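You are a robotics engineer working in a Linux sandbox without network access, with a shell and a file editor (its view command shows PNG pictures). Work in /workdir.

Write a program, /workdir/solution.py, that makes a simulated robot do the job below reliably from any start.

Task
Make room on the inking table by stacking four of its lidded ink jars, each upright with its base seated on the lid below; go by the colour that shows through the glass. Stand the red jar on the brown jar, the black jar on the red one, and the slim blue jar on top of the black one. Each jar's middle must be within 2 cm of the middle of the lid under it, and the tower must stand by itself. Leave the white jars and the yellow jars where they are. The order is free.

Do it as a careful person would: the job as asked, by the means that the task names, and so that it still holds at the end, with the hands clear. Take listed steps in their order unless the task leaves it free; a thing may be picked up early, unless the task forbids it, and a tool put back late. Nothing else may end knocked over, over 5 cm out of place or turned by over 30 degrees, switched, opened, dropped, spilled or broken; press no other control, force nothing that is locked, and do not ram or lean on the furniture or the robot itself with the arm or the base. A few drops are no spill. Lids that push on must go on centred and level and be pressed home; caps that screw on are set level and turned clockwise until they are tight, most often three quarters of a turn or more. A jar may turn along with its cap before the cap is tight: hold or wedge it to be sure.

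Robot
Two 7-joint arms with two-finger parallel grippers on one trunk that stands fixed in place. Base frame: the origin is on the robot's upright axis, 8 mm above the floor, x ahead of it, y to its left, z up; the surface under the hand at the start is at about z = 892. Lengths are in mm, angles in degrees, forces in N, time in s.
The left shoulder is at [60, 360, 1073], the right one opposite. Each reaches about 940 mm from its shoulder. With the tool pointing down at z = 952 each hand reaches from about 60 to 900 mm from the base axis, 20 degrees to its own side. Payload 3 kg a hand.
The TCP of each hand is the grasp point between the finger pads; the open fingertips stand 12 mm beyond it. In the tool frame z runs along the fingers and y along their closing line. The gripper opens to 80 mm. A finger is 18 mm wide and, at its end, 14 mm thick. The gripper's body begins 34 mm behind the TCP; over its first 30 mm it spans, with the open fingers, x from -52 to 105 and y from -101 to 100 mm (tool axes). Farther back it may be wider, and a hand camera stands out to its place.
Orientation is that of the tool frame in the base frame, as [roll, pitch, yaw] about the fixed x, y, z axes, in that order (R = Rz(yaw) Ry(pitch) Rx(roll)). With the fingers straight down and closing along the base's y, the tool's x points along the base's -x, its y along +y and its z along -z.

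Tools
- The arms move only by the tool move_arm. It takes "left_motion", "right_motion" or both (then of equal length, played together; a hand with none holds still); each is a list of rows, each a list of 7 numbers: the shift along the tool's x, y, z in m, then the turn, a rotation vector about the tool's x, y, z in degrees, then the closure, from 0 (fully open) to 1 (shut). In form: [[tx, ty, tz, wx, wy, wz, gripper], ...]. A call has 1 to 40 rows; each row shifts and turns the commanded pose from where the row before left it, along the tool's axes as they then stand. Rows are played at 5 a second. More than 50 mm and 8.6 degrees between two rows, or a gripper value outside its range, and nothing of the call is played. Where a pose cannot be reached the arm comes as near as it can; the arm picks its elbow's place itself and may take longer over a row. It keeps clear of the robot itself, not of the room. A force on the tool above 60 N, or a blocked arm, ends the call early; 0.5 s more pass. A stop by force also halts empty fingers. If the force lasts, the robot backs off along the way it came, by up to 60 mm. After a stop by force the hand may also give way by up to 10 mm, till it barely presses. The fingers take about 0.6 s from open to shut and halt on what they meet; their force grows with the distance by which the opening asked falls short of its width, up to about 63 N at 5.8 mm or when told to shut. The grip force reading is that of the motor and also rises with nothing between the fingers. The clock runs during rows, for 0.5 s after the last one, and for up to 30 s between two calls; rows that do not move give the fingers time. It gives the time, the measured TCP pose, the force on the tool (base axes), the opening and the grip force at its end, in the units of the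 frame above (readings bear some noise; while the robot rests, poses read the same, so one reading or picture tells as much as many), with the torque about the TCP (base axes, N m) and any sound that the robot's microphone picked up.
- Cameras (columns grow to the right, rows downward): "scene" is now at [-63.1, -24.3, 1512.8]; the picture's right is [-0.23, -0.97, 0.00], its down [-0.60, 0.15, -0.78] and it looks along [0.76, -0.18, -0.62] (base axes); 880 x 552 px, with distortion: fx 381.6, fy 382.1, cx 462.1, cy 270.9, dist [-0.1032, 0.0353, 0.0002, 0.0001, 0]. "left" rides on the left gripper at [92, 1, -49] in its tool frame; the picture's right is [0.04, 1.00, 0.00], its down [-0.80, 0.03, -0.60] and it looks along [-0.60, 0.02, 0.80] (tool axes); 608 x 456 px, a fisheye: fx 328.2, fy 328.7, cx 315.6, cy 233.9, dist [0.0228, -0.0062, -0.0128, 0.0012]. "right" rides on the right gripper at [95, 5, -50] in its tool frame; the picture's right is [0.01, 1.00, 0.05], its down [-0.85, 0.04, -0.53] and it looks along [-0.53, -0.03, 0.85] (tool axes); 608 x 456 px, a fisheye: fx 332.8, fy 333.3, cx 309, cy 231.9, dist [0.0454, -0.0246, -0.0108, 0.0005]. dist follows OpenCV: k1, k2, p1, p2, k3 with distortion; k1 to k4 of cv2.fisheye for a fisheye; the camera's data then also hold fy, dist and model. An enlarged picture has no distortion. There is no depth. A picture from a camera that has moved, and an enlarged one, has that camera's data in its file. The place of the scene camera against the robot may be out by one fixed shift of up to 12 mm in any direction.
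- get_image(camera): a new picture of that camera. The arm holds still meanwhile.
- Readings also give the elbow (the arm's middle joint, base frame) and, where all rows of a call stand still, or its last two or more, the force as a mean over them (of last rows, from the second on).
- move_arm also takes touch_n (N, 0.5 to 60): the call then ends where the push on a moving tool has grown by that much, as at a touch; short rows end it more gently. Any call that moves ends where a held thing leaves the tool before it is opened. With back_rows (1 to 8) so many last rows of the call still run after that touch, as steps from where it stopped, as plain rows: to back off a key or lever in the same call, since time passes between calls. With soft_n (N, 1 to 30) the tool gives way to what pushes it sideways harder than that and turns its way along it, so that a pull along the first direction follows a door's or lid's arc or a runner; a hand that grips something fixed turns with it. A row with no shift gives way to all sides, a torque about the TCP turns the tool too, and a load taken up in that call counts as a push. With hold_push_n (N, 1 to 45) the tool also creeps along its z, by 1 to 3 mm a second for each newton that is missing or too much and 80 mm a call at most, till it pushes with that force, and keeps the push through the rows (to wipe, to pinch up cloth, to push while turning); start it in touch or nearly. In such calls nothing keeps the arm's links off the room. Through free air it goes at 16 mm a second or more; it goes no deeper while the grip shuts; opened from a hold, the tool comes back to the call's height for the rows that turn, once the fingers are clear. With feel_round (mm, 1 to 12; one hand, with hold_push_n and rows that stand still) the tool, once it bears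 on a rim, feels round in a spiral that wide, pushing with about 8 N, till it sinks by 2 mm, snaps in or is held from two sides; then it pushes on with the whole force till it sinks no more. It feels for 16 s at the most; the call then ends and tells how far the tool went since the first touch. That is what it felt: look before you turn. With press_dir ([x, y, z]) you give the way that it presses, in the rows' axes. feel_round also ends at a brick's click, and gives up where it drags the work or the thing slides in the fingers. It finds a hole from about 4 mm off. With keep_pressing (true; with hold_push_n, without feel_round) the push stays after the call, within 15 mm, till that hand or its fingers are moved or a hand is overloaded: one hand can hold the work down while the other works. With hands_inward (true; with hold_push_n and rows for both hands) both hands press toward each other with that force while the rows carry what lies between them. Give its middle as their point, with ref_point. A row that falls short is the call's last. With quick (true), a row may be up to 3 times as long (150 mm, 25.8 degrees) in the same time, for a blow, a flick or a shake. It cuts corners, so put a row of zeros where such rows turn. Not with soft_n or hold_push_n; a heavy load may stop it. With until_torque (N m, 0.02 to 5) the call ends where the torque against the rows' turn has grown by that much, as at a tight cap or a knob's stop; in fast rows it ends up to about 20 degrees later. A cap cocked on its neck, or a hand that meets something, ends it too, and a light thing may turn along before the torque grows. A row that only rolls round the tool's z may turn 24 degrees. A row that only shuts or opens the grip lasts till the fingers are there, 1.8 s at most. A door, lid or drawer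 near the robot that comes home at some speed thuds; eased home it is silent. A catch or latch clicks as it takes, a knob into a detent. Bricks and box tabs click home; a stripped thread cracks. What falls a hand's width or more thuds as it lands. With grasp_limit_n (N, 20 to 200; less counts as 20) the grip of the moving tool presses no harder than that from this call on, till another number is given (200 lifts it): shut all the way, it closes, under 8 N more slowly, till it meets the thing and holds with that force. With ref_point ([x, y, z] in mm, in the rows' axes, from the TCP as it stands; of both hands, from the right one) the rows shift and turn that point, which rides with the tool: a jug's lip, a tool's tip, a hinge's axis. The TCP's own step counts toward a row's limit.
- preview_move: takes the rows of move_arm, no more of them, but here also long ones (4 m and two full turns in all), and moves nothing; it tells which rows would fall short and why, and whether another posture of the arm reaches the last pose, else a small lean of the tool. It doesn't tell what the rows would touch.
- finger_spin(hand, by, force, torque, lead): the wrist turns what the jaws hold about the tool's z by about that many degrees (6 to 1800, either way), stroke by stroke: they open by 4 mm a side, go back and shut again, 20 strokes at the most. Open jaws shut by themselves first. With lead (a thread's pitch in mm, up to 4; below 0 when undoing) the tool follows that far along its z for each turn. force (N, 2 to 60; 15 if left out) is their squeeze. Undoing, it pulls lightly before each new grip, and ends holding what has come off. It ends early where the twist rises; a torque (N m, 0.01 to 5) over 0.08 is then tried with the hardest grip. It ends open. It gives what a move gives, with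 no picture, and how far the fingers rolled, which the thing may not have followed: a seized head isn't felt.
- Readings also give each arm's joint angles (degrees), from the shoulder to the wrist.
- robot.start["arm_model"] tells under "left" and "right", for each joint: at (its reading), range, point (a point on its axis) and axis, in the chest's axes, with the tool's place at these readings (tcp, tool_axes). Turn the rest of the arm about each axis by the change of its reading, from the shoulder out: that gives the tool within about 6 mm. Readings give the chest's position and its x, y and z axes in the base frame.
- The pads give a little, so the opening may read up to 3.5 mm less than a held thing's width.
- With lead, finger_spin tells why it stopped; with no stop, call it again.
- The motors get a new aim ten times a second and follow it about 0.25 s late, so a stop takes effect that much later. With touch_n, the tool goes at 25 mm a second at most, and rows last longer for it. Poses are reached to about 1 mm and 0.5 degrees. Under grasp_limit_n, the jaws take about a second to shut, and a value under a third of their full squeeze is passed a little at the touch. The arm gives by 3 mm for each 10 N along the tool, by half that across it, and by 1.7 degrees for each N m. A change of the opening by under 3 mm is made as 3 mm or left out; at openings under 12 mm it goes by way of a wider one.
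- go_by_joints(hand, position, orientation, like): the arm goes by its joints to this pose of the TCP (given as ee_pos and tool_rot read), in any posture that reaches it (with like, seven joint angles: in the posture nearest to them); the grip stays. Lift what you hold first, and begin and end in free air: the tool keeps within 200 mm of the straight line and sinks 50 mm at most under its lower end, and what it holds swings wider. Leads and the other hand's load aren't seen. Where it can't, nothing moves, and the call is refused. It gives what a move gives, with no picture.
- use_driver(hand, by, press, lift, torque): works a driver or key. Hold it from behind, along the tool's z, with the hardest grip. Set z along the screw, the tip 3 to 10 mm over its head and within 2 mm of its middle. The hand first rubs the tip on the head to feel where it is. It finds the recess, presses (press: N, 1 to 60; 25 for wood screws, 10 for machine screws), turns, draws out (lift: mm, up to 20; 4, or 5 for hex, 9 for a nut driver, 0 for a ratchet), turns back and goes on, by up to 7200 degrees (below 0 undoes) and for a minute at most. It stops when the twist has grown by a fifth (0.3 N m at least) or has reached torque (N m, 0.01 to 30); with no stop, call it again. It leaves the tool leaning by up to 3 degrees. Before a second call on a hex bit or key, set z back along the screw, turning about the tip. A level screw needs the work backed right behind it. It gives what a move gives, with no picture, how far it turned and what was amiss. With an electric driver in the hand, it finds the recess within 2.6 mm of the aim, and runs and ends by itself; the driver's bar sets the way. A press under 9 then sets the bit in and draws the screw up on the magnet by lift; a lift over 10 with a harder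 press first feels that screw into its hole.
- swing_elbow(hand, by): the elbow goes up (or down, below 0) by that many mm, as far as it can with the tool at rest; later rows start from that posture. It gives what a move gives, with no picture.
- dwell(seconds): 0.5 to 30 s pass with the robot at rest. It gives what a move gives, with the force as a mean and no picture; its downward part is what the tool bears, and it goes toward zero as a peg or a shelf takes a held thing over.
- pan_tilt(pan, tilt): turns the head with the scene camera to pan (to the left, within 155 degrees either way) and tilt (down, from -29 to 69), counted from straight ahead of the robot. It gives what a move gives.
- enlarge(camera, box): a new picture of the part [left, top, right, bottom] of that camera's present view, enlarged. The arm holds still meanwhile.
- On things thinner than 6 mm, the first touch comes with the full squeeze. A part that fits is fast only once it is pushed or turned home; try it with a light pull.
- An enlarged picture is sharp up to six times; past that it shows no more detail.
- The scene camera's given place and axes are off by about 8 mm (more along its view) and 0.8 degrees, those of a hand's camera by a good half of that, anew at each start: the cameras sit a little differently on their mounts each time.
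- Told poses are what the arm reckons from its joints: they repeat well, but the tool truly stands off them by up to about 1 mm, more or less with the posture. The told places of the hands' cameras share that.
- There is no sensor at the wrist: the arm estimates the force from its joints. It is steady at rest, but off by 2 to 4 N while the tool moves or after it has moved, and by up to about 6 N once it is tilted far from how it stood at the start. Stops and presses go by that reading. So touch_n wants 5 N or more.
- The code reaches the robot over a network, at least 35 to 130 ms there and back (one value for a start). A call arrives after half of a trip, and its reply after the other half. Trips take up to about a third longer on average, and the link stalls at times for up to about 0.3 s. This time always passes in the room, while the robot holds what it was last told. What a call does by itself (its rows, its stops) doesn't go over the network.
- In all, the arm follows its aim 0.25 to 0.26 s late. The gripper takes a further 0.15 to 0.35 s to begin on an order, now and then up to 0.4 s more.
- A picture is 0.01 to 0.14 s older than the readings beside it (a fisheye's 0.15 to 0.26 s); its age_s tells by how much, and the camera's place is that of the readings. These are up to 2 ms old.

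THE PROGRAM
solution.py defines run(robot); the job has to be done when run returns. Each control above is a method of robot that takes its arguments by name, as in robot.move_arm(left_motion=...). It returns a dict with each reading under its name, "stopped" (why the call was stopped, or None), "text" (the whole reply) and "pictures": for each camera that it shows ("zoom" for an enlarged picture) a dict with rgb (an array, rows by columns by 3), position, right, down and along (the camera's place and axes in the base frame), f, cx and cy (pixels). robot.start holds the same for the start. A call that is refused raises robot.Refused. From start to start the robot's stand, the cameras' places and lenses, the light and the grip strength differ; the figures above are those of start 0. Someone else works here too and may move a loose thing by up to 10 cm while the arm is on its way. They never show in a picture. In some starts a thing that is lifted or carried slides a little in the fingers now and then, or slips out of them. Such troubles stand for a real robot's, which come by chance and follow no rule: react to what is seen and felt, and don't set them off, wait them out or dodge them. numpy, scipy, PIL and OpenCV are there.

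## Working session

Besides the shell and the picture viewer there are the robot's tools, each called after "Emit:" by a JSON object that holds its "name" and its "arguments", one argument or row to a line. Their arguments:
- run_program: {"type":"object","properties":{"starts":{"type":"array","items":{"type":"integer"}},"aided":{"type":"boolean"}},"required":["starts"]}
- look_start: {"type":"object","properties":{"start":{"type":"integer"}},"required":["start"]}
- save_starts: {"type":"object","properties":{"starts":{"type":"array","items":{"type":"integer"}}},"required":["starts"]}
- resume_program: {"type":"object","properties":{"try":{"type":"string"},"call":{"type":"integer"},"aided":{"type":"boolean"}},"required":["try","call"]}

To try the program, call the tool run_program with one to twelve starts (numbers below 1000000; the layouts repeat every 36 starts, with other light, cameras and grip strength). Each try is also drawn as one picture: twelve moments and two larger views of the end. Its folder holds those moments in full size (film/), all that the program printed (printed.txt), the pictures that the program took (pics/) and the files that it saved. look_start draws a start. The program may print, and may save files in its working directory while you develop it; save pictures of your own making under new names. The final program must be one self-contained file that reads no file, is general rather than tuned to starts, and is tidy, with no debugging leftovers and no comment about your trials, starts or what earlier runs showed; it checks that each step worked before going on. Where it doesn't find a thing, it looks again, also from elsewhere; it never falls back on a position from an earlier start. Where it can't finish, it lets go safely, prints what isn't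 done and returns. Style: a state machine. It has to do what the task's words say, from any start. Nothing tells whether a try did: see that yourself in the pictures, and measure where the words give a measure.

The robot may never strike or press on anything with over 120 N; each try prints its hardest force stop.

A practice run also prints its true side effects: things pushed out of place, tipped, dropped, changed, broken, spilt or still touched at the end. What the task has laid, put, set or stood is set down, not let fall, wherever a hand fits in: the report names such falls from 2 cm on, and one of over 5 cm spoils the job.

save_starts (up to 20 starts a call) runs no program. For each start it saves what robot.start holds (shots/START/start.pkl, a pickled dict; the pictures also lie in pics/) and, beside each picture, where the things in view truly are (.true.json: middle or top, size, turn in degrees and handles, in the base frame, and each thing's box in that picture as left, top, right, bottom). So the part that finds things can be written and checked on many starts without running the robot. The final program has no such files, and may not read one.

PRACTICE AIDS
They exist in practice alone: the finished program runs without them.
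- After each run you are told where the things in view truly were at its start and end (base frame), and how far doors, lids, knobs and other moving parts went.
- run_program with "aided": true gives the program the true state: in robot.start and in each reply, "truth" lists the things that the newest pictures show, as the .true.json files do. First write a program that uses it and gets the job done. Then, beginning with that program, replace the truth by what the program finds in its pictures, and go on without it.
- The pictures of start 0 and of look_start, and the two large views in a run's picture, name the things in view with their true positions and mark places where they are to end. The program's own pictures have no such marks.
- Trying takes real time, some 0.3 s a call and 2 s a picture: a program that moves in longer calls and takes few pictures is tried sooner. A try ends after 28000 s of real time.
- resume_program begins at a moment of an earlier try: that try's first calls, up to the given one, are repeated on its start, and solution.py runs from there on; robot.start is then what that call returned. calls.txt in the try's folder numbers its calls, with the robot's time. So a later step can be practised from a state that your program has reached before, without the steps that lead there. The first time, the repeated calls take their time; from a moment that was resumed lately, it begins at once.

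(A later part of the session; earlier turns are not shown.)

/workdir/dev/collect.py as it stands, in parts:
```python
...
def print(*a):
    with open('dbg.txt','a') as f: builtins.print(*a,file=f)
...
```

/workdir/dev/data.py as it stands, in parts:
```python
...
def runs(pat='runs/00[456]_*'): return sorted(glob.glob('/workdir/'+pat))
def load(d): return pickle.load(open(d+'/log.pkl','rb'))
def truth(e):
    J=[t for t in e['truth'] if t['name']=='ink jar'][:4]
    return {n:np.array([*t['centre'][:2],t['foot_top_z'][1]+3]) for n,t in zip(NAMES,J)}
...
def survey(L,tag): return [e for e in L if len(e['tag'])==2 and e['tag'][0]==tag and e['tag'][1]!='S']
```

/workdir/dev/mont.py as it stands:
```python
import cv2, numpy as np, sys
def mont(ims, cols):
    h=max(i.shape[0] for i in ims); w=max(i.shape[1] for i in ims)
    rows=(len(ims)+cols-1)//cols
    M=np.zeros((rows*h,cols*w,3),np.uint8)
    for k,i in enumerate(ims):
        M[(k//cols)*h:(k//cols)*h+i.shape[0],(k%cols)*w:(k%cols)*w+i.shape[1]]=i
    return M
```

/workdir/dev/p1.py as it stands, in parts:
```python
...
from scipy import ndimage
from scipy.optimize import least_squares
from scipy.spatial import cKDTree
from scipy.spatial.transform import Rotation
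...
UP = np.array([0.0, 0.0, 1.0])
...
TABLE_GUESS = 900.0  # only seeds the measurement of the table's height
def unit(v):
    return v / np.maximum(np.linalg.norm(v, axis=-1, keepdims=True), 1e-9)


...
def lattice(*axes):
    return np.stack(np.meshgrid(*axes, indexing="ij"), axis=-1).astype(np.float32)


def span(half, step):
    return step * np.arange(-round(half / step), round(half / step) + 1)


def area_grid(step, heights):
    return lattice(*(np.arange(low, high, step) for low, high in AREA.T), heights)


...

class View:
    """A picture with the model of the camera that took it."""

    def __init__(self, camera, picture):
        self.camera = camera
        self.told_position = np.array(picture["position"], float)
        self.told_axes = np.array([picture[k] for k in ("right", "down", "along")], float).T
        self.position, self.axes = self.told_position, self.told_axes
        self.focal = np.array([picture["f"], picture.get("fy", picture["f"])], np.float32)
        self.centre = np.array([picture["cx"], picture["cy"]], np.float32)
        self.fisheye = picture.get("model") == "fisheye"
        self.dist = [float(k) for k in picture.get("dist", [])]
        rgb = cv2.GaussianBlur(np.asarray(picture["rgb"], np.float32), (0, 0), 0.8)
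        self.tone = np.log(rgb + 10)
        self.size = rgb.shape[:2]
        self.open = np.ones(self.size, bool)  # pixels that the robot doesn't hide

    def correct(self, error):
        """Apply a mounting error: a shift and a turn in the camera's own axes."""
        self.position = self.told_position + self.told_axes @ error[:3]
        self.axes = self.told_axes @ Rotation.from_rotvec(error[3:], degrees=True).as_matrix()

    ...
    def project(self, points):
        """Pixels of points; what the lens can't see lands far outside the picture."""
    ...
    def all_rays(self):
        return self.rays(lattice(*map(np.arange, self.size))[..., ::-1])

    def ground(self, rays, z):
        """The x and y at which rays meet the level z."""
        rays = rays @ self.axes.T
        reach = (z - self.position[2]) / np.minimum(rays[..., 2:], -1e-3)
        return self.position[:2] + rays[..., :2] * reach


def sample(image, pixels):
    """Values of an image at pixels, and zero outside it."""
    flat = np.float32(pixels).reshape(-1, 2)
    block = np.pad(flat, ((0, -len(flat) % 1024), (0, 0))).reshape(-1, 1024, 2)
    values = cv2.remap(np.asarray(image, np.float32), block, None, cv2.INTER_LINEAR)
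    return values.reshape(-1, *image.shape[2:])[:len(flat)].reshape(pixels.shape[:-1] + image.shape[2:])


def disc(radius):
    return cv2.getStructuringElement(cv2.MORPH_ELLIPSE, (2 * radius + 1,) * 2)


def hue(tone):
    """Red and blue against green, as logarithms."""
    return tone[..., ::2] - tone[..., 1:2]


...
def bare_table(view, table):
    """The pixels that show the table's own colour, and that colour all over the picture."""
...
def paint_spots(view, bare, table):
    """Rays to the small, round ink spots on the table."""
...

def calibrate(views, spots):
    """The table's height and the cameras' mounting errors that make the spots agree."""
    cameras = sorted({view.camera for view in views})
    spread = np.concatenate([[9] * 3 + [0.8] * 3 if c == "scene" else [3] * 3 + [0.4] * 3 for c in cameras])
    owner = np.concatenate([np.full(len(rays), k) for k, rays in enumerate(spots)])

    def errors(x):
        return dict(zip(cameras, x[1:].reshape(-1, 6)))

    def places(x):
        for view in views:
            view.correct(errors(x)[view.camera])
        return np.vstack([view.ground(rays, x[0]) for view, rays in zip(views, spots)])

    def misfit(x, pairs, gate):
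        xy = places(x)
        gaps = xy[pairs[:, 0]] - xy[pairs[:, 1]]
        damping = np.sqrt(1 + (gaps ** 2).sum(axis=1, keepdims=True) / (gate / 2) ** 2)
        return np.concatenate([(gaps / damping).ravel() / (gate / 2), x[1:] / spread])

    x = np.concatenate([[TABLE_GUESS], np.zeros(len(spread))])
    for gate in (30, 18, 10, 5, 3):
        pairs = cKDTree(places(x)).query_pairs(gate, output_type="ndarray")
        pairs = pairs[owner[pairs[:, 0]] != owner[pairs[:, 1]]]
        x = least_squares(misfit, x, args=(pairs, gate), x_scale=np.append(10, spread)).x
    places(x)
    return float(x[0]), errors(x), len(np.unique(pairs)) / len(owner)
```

```bash
cd /workdir && python3 - <<'E'
s=open('dev/p1.py').read()
s=s[:s.index('def calibrate(')]+'''def calibrate(views, spots):
    """Correct the views till their ink spots agree.

    Gives the table's height, each camera's mounting error and the share of spots that agree.
    """
    cameras = sorted({view.camera for view in views})
    spread = np.concatenate([[30.0], np.full(3 * len(views), 0.1)] + [
        [10] * 3 + [0.8] * 3 if camera == "scene" else [4, 4, 6] + [0.5] * 3 for camera in cameras])
    owner = np.concatenate([np.full(len(rays), k) for k, rays in enumerate(spots)])

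    def unpack(x):
        rise, wobbles, errors = np.split(x * spread, [1, 1 + 3 * len(views)])
        return TABLE_GUESS + rise[0], wobbles.reshape(-1, 3), dict(zip(cameras, errors.reshape(-1, 6)))

    def places(x):
        table, wobbles, errors = unpack(x)
        for view, wobble in zip(views, wobbles):
            view.correct(errors[view.camera] + np.append(np.zeros(3), wobble))
        return np.vstack([view.ground(rays, table) for view, rays in zip(views, spots)])

    x = np.zeros(len(spread))
    eyes = np.array([[*view.position, view.focal[0]] for view in views])[owner]
    drop = eyes[:, 2] - TABLE_GUESS
    pixel = (((places(x) - eyes[:, :2]) ** 2).sum(axis=1) + drop ** 2) / drop / eyes[:, 3]
    for gate in (40, 28, 18, 12, 8, 5, 4, 4):
        xy = places(x)
        slopes = np.stack([places(x + nudge) - xy for nudge in 0.01 * np.eye(len(x))], axis=-1) / 0.01
        pairs = cKDTree(xy).query_pairs(gate, output_type="ndarray")
        a, b = pairs[owner[pairs[:, 0]] != owner[pairs[:, 1]]].T
        noise = np.hypot(pixel[a], pixel[b])[:, None] * gate / 16
        gaps, rates = (xy[a] - xy[b]) / noise, (slopes[a] - slopes[b]) / noise[..., None]
        step = np.zeros(len(x))
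        for _ in range(6):
            trust = 1 / (1 + ((gaps + rates @ step) ** 2).sum(axis=1, keepdims=True) / 4)
            rows = (rates * trust[..., None]).reshape(-1, len(x))
            step = -np.linalg.solve(rows.T @ rows + np.eye(len(x)), rows.T @ (gaps * trust).ravel() + x)
        x += step
    places(x)
    table, _, errors = unpack(x)
    return float(table), errors, len(np.union1d(a, b)) / max(len(owner), 1)
'''
s=s.replace("from scipy.optimize import least_squares\n","")
open('dev/p1.py','w').write(s)
E
cat > dev/p2.py <<'E'


# ---------------------------------------------------------------- the robot's shape

FINGER_BOXES = [((-10, 40, -34), (10, 60, 12)), ((-10, -60, -34), (10, -40, 12))]
HAND_BOXES = FINGER_BOXES + [
    ((-22, -101, -105), (22, 101, -34)),  # palm
    ((-52, -45, -95), (-22, 45, -42)),  # box on its back
    ((22, -12, -105), (80, 12, -58)),  # camera bracket
    ((75, -22, -80), (105, 22, -34)),  # camera
    ((105, -22, -80), (122, 22, -48)),
]


def hide_hand(view, tcp, axes, opening):
    """Mask the pixels of a hand camera that show its own fingers or palm."""
    eye = (view.position - tcp) @ axes
    rays = view.all_rays()[2::4, 2::4] @ view.axes.T @ axes + 1e-9
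    boxes = np.array(HAND_BOXES[:3], float)
    boxes[:2, :, 1] += np.array([[-1], [1]]) * (80 - opening) / 2
    hidden = np.zeros(rays.shape[:2], bool)
    for low, high in boxes:
        cuts = np.stack([(low - 3 - eye) / rays, (high + 3 - eye) / rays])
        hidden |= cuts.max(axis=0).min(axis=-1) > np.maximum(cuts.min(axis=0).max(axis=-1), 0)
    view.open = cv2.resize(np.uint8(hidden), view.size[::-1], interpolation=cv2.INTER_NEAREST) == 0
E
cat > dev/common.py <<'E'
import os; os.environ['OMP_NUM_THREADS']='1'; os.environ['OPENBLAS_NUM_THREADS']='1'
import sys,time,glob; sys.path.insert(0,'/workdir/dev')
src=''.join(open(f).read() for f in sorted(glob.glob('/workdir/dev/p[0-9].py')))
if not os.path.exists('/workdir/dev/whole.py') or open('/workdir/dev/whole.py').read()!=src: open('/workdir/dev/whole.py','w').write(src)
from whole import *; import whole, data
from mont import mont
np.set_printoptions(precision=1,suppress=True,linewidth=200)
def view(e,E=None):
    v=View(e['cam'],e['pic']); h=e['cam']
    if E: v.correct(E[h])
    if h!='scene':
        s=e['state']; hide_hand(v,np.array(s[h+'_ee_pos']),Rotation.from_euler('xyz',s[h+'_tool_rot'],degrees=True).as_matrix(),s[h+'_width'])
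    return v
def prep(S):
    V=[view(e) for e in S]; B=[bare_table(v,900) for v in V]
    z,E,fr=calibrate(V,[paint_spots(v,b[0],900) for v,b in zip(V,B)])
    return V,B,z,E,fr
E
cat > dev/t1.py <<'E'
from common import *
out=[]
for d in data.runs('runs/00[56]*'):
    L=data.load(d)
    if not data.survey(L,'b'): continue
    t0=time.time()
    (Va,Ba,za,Ea,fa),(Vb,Bb,zb,Eb,fb)=[prep(data.survey(L,t)) for t in 'ab']
    out.append([za-data.table(L),zb-data.table(L),*(Ea['left']-Eb['left'])[:3],*(Ea['right']-Eb['right'])[:3],fa*100,fb*100]); print(d[-8:],np.array(out[-1]),round(time.time()-t0,1))
    if d.endswith('t15'):
        ims=[]
        for k in (0,4,6,1,5,8):
            im=data.survey(L,'a')[k]['pic']['rgb'][:,:,::-1].copy(); im[Ba[k][0]]=(0,110,0); im[~Va[k].open]//=3; ims.append(cv2.resize(im,(480,360),interpolation=cv2.INTER_AREA))
        cv2.imwrite('/workdir/dev/m0.png',mont(ims,3))
print(np.sqrt((np.array(out)**2).mean(0)))
E
cd dev && python3 t1.py
```

```text
_start10 [ 1.8 -1.5  1.6  1.4 -1.7  1.4  1.3 -1.6 93.1 95.4] 2.6
_start12 [ 3.9  2.   0.2  1.9 -0.9 -0.8  0.8 -1.3 94.  95.5] 2.5
_start15 [ 3.4 -2.6  0.7  4.7 -5.1 -0.2  3.  -6.6 93.5 94.2] 2.6
_start16 [ 0.2  1.1 -0.7 -0.7 -0.  -0.4 -0.6  0.2 95.  95.2] 2.7
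_start17 [ 1.7  1.2  0.6  0.5 -1.  -0.3  0.9 -0.2 94.5 94.8] 2.5
_start19 [ 3.4  1.   0.6  1.8 -3.8 -1.   1.6 -3.1 90.1 92.2] 2.4
5_start4 [ 2.3  0.9  0.8  1.2 -1.1 -1.5  0.7 -1.4 95.6 96.6] 2.6
5_start6 [ 0.5  1.8  1.3 -1.4  2.6  1.6 -1.4  2.  76.1 79.2] 2.7
_start13 [ 1.2  0.1  1.8  0.7 -1.8  1.4  0.6 -1.5 95.5 95.3] 2.8
_start14 [ 0.3  0.  -0.3 -0.9  0.8 -0.1 -0.6 -0.1 92.7 94.5] 2.9
_start17 [ 1.5  1.8 -0.   0.1  4.2  0.9 -0.7  3.4 95.5 94.3] 2.9
_start18 [-0.8  1.3  1.1 -0.7  1.7  1.3 -0.7  1.1 95.7 96.2] 2.9
6_start2 [ 0.1  2.6 -2.3 -2.4  2.8  0.2 -2.1  3.4 92.3 93.3] 2.8
6_start3 [ 1.5  0.4 -1.3  0.5 -2.  -1.5  0.9 -1.5 92.8 93. ] 2.6
6_start9 [ 4.7  0.1  2.5  2.3 -3.7  1.2  1.5 -5.  95.9 96.9] 2.6
[ 2.3  1.5  1.3  1.8  2.6  1.1  1.3  2.8 92.9 93.9]
```

View /workdir/dev/m0.png

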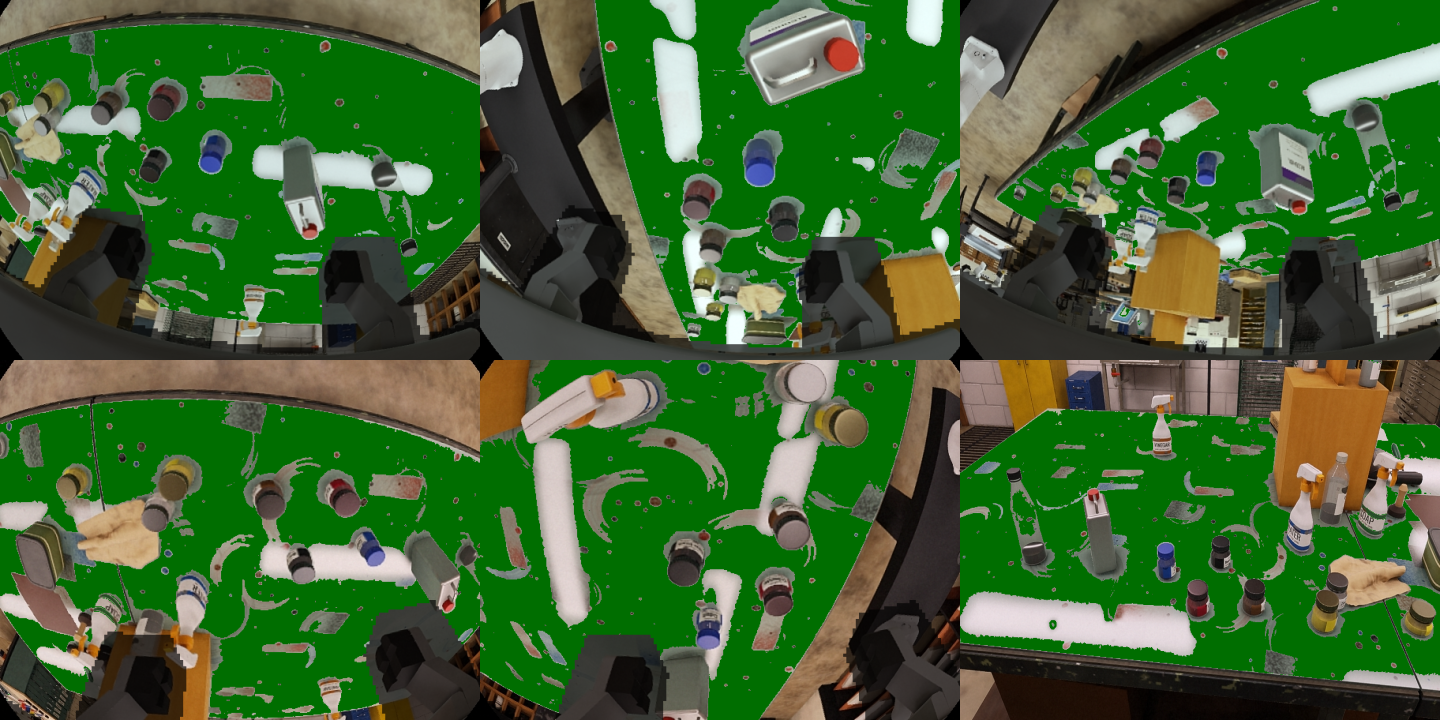

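```bash
cd /workdir && cat > dev/t3.py <<'E'
from common import *
import json
ims=[]
def draw(im,v,top,rings,k=1):
    a=np.linspace(0,2*np.pi,48,endpoint=False)
    for d,r in rings:
        for p in v.project(top+np.stack([r*np.cos(a),r*np.sin(a),-d+0*a],1)): cv2.circle(im,tuple(np.int32((p+.5)*k)),1,(0,255,0),-1)
def rimfit(v,top,r):
    a=np.linspace(0,2*np.pi,48,endpoint=False); ring=np.stack([np.cos(a),np.sin(a),0*a],1)
    S=lattice(span(8,.4),span(8,.4),[0]).reshape(-1,1,3)
    sc=np.minimum(np.linalg.norm(sample(v.tone,v.project(top+S+ring*(r+.7)))-sample(v.tone,v.project(top+S+ring*(r-.7))),axis=-1),1).mean(1)
    return top+S[sc.argmax(),0]
L=data.load('/workdir/runs/005_start4'); V,B,z,E,fr=prep(data.survey(L,'a'))
for e in L:
    t=e['tag'].split()
    if t[0] in('low','grasped'):
        n=t[1]; v=view(e,E); r=22 if n=='blue' else 25.5; R=26 if n=='blue' else 30; H=data.H[n]
        top=data.truth(e)[n]
        if t[0]=='low': off=rimfit(v,top,r)-top; print(off)
        im=cv2.resize(e['pic']['rgb'][:,:,::-1],None,fx=2,fy=2,interpolation=cv2.INTER_CUBIC); im=np.uint8(255*(im/255)**.7)
        draw(im,v,top+off,[(0,r),(13,r),(32,R),(H-3,R)],2)
        c=np.int32(v.project(top-[0,0,28])*2); x0=np.clip(c[0]-250,0,716); y0=np.clip(c[1]-220,0,912-460)
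        ims.append(im[y0:y0+460,x0:x0+500][::-1,::-1])
cv2.imwrite('m0.png',mont(ims[::2]+ims[1::2],3))
E
cd dev && python3 t3.py
```

```text
[0.8 2.4 0. ]
[2. 0. 0.]
[3.2 2.8 0. ]
```

View /workdir/dev/m0.png

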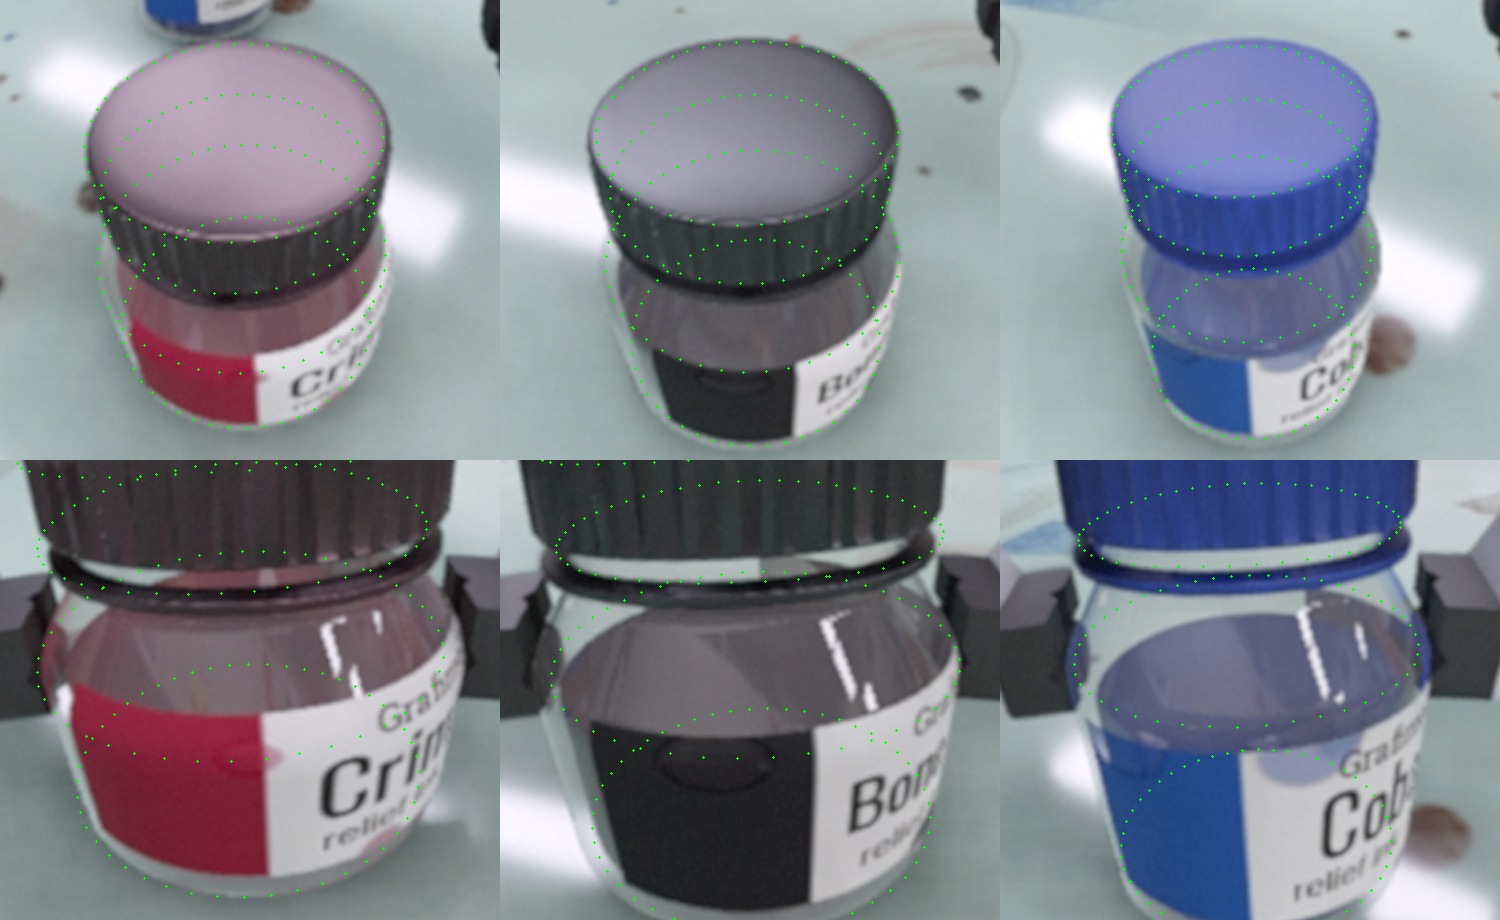

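```bash
cd /workdir && python3 - <<'E'
s=open('dev/p1.py').read()
s=s.replace('''        self.size = rgb.shape[:2]
''','''        self.edges = edge_field(self.tone)
        self.size = rgb.shape[:2]
''').replace('''class View:''','''def edge_field(tone):
    """Each pixel's edge as a vector at twice its normal's angle, of length 0 to 1."""
    gx, gy = (cv2.Sobel(tone, cv2.CV_32F, *order, scale=1 / 8) for order in ((1, 0), (0, 1)))
    xx, yy, xy = ((a * b).mean(axis=2) for a, b in ((gx, gx), (gy, gy), (gx, gy)))
    strength = np.sqrt(xx + yy)
    gain = strength / (strength + 0.04) / (xx + yy + 0.015 ** 2)
    return np.dstack([(xx - yy) * gain, 2 * xy * gain])


class View:''')
open('dev/p1.py','w').write(s)
E
cat > dev/p3.py <<'E'


# ---------------------------------------------------------------- jars

LID_DEPTH = 15.0  # from the lid's top to its lower edge
WALL_DEPTH = 31.0  # from the lid's top to where the glass wall runs straight
GLASS = 3.5


@dataclass
class Jar:
    top: np.ndarray  # middle of the lid's top
    axis: np.ndarray  # from the base to the lid
    lid: float  # radius of the lid
    height: float

    @property
    def radius(self):
        return 1.17 * self.lid

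    @property
    def base(self):
        return self.top - self.height * self.axis

    @property
    def middle(self):
        return self.top - self.height / 2 * self.axis

    @property
    def upright(self):
        return self.axis[2] > 0.9

    def moved(self, shift):
        return replace(self, top=self.top + shift)

    def surface(self, eye, depths, radii, angles):
        """Points at depths under the lid, and at angles round the axis from the side facing eye."""
        side = unit(np.cross(self.axis, eye - self.top))
        front = np.cross(side, self.axis)
        depths, radii, angles = (a.reshape(-1, 1) for a in np.broadcast_arrays(depths, radii, angles))
        return self.top - depths * self.axis + radii * (np.cos(angles) * front + np.sin(angles) * side)

    def limb(self, eye, radius):
        """The angle round the axis at which a wall of this radius turns away from eye."""
        away = np.linalg.norm(np.cross(self.axis, eye - self.top))
        return np.arccos(radius / max(away, radius))

    def outline(self, eye, body=True):
        """Short strokes along the edges that show from eye, as their two ends."""
        ink = self.radius - GLASS
        above = (eye - self.top) @ self.axis
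        lid_limb, ink_limb = self.limb(eye, self.lid), self.limb(eye, ink)
        arcs = [(0.5, self.lid, np.pi * 0.97 if above > 0 else lid_limb, 36),
                (LID_DEPTH, self.lid, lid_limb, 10)]
        flanks = [(3, LID_DEPTH - 3, self.lid, lid_limb, 3)]
        if body:
            arcs.append((self.height - 5, ink + 1.5, ink_limb if above > -self.height else np.pi * 0.94, 16))
            flanks.append((WALL_DEPTH + 3, self.height - 8, ink, ink_limb, 4))
        ends = []
        for nudge in (0, 1):
            parts = [self.surface(eye, depth, radius, np.linspace(-half, half, n) + nudge / radius)
                     for depth, radius, half, n in arcs]
            parts += [self.surface(eye, np.linspace(first, last, n) + nudge, radius, np.array([[-limb], [limb]]))
                      for first, last, radius, limb, n in flanks]
            ends.append(np.vstack(parts))
        return ends

    def mask(self, view, grow):
        """The pixels that the jar covers, with a border of grow mm."""
        depths = np.array([[-grow], [WALL_DEPTH - 6], [self.height]])
        radii = np.array([[self.lid], [self.radius], [self.radius]]) + grow
        pixels = view.project(self.surface(view.position, depths, radii, np.linspace(0, 2 * np.pi, 24)))
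        pixels = np.int32(pixels[pixels[:, 0] > -1000])
        covered = np.zeros(view.size, np.uint8)
        if len(pixels):
            cv2.fillConvexPoly(covered, cv2.convexHull(pixels), 1)
        return covered > 0


def edge_scores(views, jar, shifts, body=True):
    """How well the pictures' edges match the jar's outline at each shift, from -1 to 1."""
    total, count = np.zeros(len(shifts)), 0
    for view in views:
        points, ahead = jar.outline(view.position, body)
        pixels = view.project(points)
        shows = sample(view.open, pixels) > 0.5
        if shows.any():
            dx, dy = unit(view.project(ahead) - pixels)[shows].T
            edges = sample(view.edges, view.project(points[shows] + shifts[:, None]))
            total += edges[..., 0] @ (dy * dy - dx * dx) - edges[..., 1] @ (2 * dx * dy)
            count += shows.sum()
    return total / max(count, 20 * len(views))


def fit(views, jar, reach, step, lids=None, body=True):
    """The best match within reach (along x, y and z) of the jar's place, and its score."""
    shifts = lattice(*(span(half, step) for half in reach)).reshape(-1, 3)
    matches = []
    for lid in [jar.lid] if lids is None else lids:
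        sized = replace(jar, lid=float(lid))
        scores = edge_scores(views, sized, shifts, body)
        matches.append((sized.moved(shifts[scores.argmax()]), float(scores.max())))
    return max(matches, key=lambda match: match[1])


def dark_places(views, paints, table):
    """Places where something dark stands or lies on the table, the darkest first."""
    step = 5.0
    grid = area_grid(step, table + np.array([15.0, 30.0, 45.0]))
    dark, seen = 0, 0
    for view, paint in zip(views, paints):
        pixels = view.project(grid)
        dark += sample((view.tone[..., 1] < paint[..., 1] - 0.45) & view.open, pixels)
        seen += sample(view.open, pixels)
    share = cv2.GaussianBlur((dark / np.maximum(seen, 3)).mean(axis=2), (0, 0), 2)
    peaks = (share == cv2.dilate(share, disc(5))) & (share > 0.45)
    return grid[peaks][np.argsort(-share[peaks]), 0, :2], np.sort(share[peaks])[::-1]
E
cat > dev/t4.py <<'E'
from common import *
import pickle
def feats(V,B,jar):
    out=[]
    for depths,r in ((np.linspace(34,jar.height-9,4)[:,None],jar.radius-2),(np.array([[23],[25],[27]]),jar.radius-4)):
        T=[]
        for v,b in zip(V,B):
            px=v.project(jar.surface(v.position,depths,r,np.linspace(-.9,.9,11)))
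            ok=sample(v.open,px)>.5
            d=v.position-jar.top
            if np.hypot(*d[:2])<.35*d[2]: continue
            t=sample(v.tone,px)[ok]; p=sample(b[1],px)[ok]; T.append(np.column_stack([hue(t),(t-p)[:,1]]))
        T=np.vstack(T); k=T[:,2]<-.45
        out+=[*(np.median(T[k],0) if k.any() else [0,0,0]),k.mean()]
    return np.array(out)
R=[]
for d in data.runs():
    L=data.load(d)
    for tag in 'ab':
        S=data.survey(L,tag)
        if not S: continue
        V,B,z,E,fr=prep(S); T=data.truth(S[-1]); t0=time.time()
        for xy,sh in zip(*dark_places(V,[b[1] for b in B],z)):
            j,s=max((fit(V,Jar(np.array([*xy,z+h]),UP,25.,62.),(12,12,24),3,(22.5,25.5),False) for h in (68,119,170,221,272)),key=lambda m:m[1])
            j,s=fit(V,j,(2.4,2.4,3.2),.8,j.lid+span(3,.5),False)
            n=min(T,key=lambda n:np.linalg.norm(T[n]-j.top)); err=j.top-T[n]
            if np.linalg.norm(err)>15: n='other'
            j.height=min(j.top[2]-z,data.H.get(n,61))
            R.append((n,d[-9:]+tag,sh,s,edge_scores(V,j,np.zeros((1,3)))[0],j.lid,j.top[2]-z,*(err if n!='other' else j.top),*(j.top[:2]-xy),*feats(V,B,j)))
print(time.time()-t0)
pickle.dump(R,open('R.pkl','wb'))
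np.set_printoptions(precision=2)
print('share lidscore fullscore lid h | err | darkoff | wall(a,b,g,frac) shoulder(a,b,g,frac)')
for n in data.NAMES:
    A=np.array([r[2:] for r in R if r[0]==n]); print(n,len(A)); print(A.min(0)); print(np.median(A,0)); print(A.max(0))
O=sorted([r for r in R if r[0]=='other'],key=lambda r:-r[3]); print(len(O))
for r in O[:3]+[r for r in O if r[6]>80][:10]: print(r[1],np.array(r[2:]))
E
cd dev && time python3 t4.py
```

```text
9.518200635910034
share lidscore fullscore lid h | err | darkoff | wall(a,b,g,frac) shoulder(a,b,g,frac)
red 21
[  0.85   0.56   0.53  25.    59.6   -1.6   -2.    -1.97  -4.6  -11.2    0.32  -0.06  -1.29   0.54   0.35  -0.03  -1.18   0.86]
[ 0.95  0.67  0.62 25.   60.4   0.    0.    0.55  0.8  -6.8   0.42  0.04 -1.19  0.66  0.39  0.05 -1.1   0.98]
[  0.97   0.71   0.66  25.5  122.     0.6    1.2    3.51   8.2   -2.2    0.6    0.13  -1.08   0.75   0.55   0.14  -0.98   1.  ]
brown 20
[  0.81   0.56   0.56  24.5   59.8   -1.8   -0.8   -1.97  -9.8  -10.6    0.07  -0.26  -1.13   0.67   0.08  -0.16  -1.03   0.89]
[ 0.86  0.64  0.62 25.5  60.4  -0.4  -0.1   0.28  1.5  -5.2   0.14 -0.13 -1.07  0.75  0.14 -0.07 -0.95  1.  ]
[ 0.94  0.69  0.65 25.5  61.2   1.    0.8   4.91  9.8   6.8   0.25 -0.05 -0.97  0.84  0.24  0.01 -0.87  1.  ]
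black 20
[ 0.89  0.57  0.55 24.5  64.2  -2.   -2.2  -1.97 -3.8  -8.2  -0.12 -0.1  -1.31  0.61 -0.03 -0.06 -1.17  0.95]
[ 0.94  0.66  0.64 25.   65.    0.   -0.3   0.38  6.4  -4.1  -0.06 -0.03 -1.24  0.71  0.03  0.01 -1.06  1.  ]
[ 0.98  0.71  0.68 25.5  65.8   1.2   1.2   4.51 11.2   0.    0.03  0.05 -1.14  0.86  0.12  0.08 -1.01  1.  ]
blue 39
[  0.8    0.49   0.46  21.    74.8   -2.    -2.    -2.43  -4.6  -13.6   -0.35   0.29  -1.01   0.62  -0.2    0.29  -0.97   0.79]
[ 0.9   0.65  0.59 21.5  75.6  -0.2   0.    0.55  0.8  -6.8  -0.24  0.4  -0.93  0.77 -0.11  0.4  -0.82  0.97]
[  0.94   0.69   0.66  22.   266.8    2.     2.6    4.11   9.     1.6   -0.14   0.56  -0.8    0.84  -0.03   0.52  -0.72   1.  ]
934
5_start10a [   0.82    0.63    0.61   25.5    49.2   595.   -521.6   944.95    0.     -1.6     0.04   -0.56   -0.48    0.1     0.08   -0.46   -0.53    0.49]
6_start18b [   0.7     0.63    0.58   25.5    48.6   619.4  -572.2   952.87    4.4    -2.2    -0.08   -0.11   -1.45    0.15    0.15   -0.43   -0.52    0.54]
6_start18a [   0.68    0.62    0.6    25.5    49.2   618.   -571.6   951.43    3.     -1.6     0.15   -0.6    -0.46    0.01    0.16   -0.44   -0.52    0.52]
6_start18b [   0.99    0.47    0.38   21.5   121.2   596.    135.6  1025.47    6.     -4.4    -0.78    0.32   -0.84    1.     -0.81    0.34   -0.89    1.  ]
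6_start18a [   0.99    0.47    0.38   22.    120.4   596.8   136.4  1022.63    6.8    -3.6    -0.78    0.31   -0.83    1.     -0.81    0.34   -0.89    1.  ]
6_start17a [   0.97    0.46    0.37   21.5   121.2   799.4  -322.6  1022.71   -0.6    -7.6    -1.05    0.36   -0.86    1.     -1.01    0.36   -0.88    1.  ]
5_start17b [   0.97    0.46    0.37   22.    121.2   800.8  -324.   1022.35    0.8    -9.     -1.08    0.37   -0.83    1.     -1.      0.37   -0.85    1.  ]
6_start17b [   0.97    0.46    0.36   21.5   121.4   802.2  -323.2  1023.16    2.2    -8.2    -1.08    0.36   -0.83    1.     -1.01    0.37   -0.88    1.  ]
6_start14a [   0.93    0.46    0.38   21.    124.2   560.8   213.8  1015.53    0.8   -11.2    -0.97    0.39   -0.82    1.     -0.99    0.41   -0.86    0.97]
5_start17a [   0.97    0.45    0.36   21.5   122.    800.   -324.   1023.65    0.     -9.     -1.04    0.37   -0.85    1.     -1.      0.36   -0.87    1.  ]
5_start16a [  0.65   0.45   0.43  28.5   83.2  542.   215.6  990.41  -3.   -14.4    0.06  -0.17  -1.36   0.35   0.09  -0.18  -1.35   0.37]
5_start16b [  0.76   0.44   0.4   28.5   85.4  542.6  215.6  993.46  -7.4  -14.4    0.02  -0.15  -1.34   0.45   0.06  -0.16  -1.34   0.48]
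5_start16a [   1.      0.43    0.34   21.    122.8   983.4   -86.   1030.01   -1.6    -6.     -0.89    0.45   -0.91    1.     -0.89    0.47   -0.94    1.  ]
real	8m4.099s
user	7m54.366s
sys	0m1.852s
```

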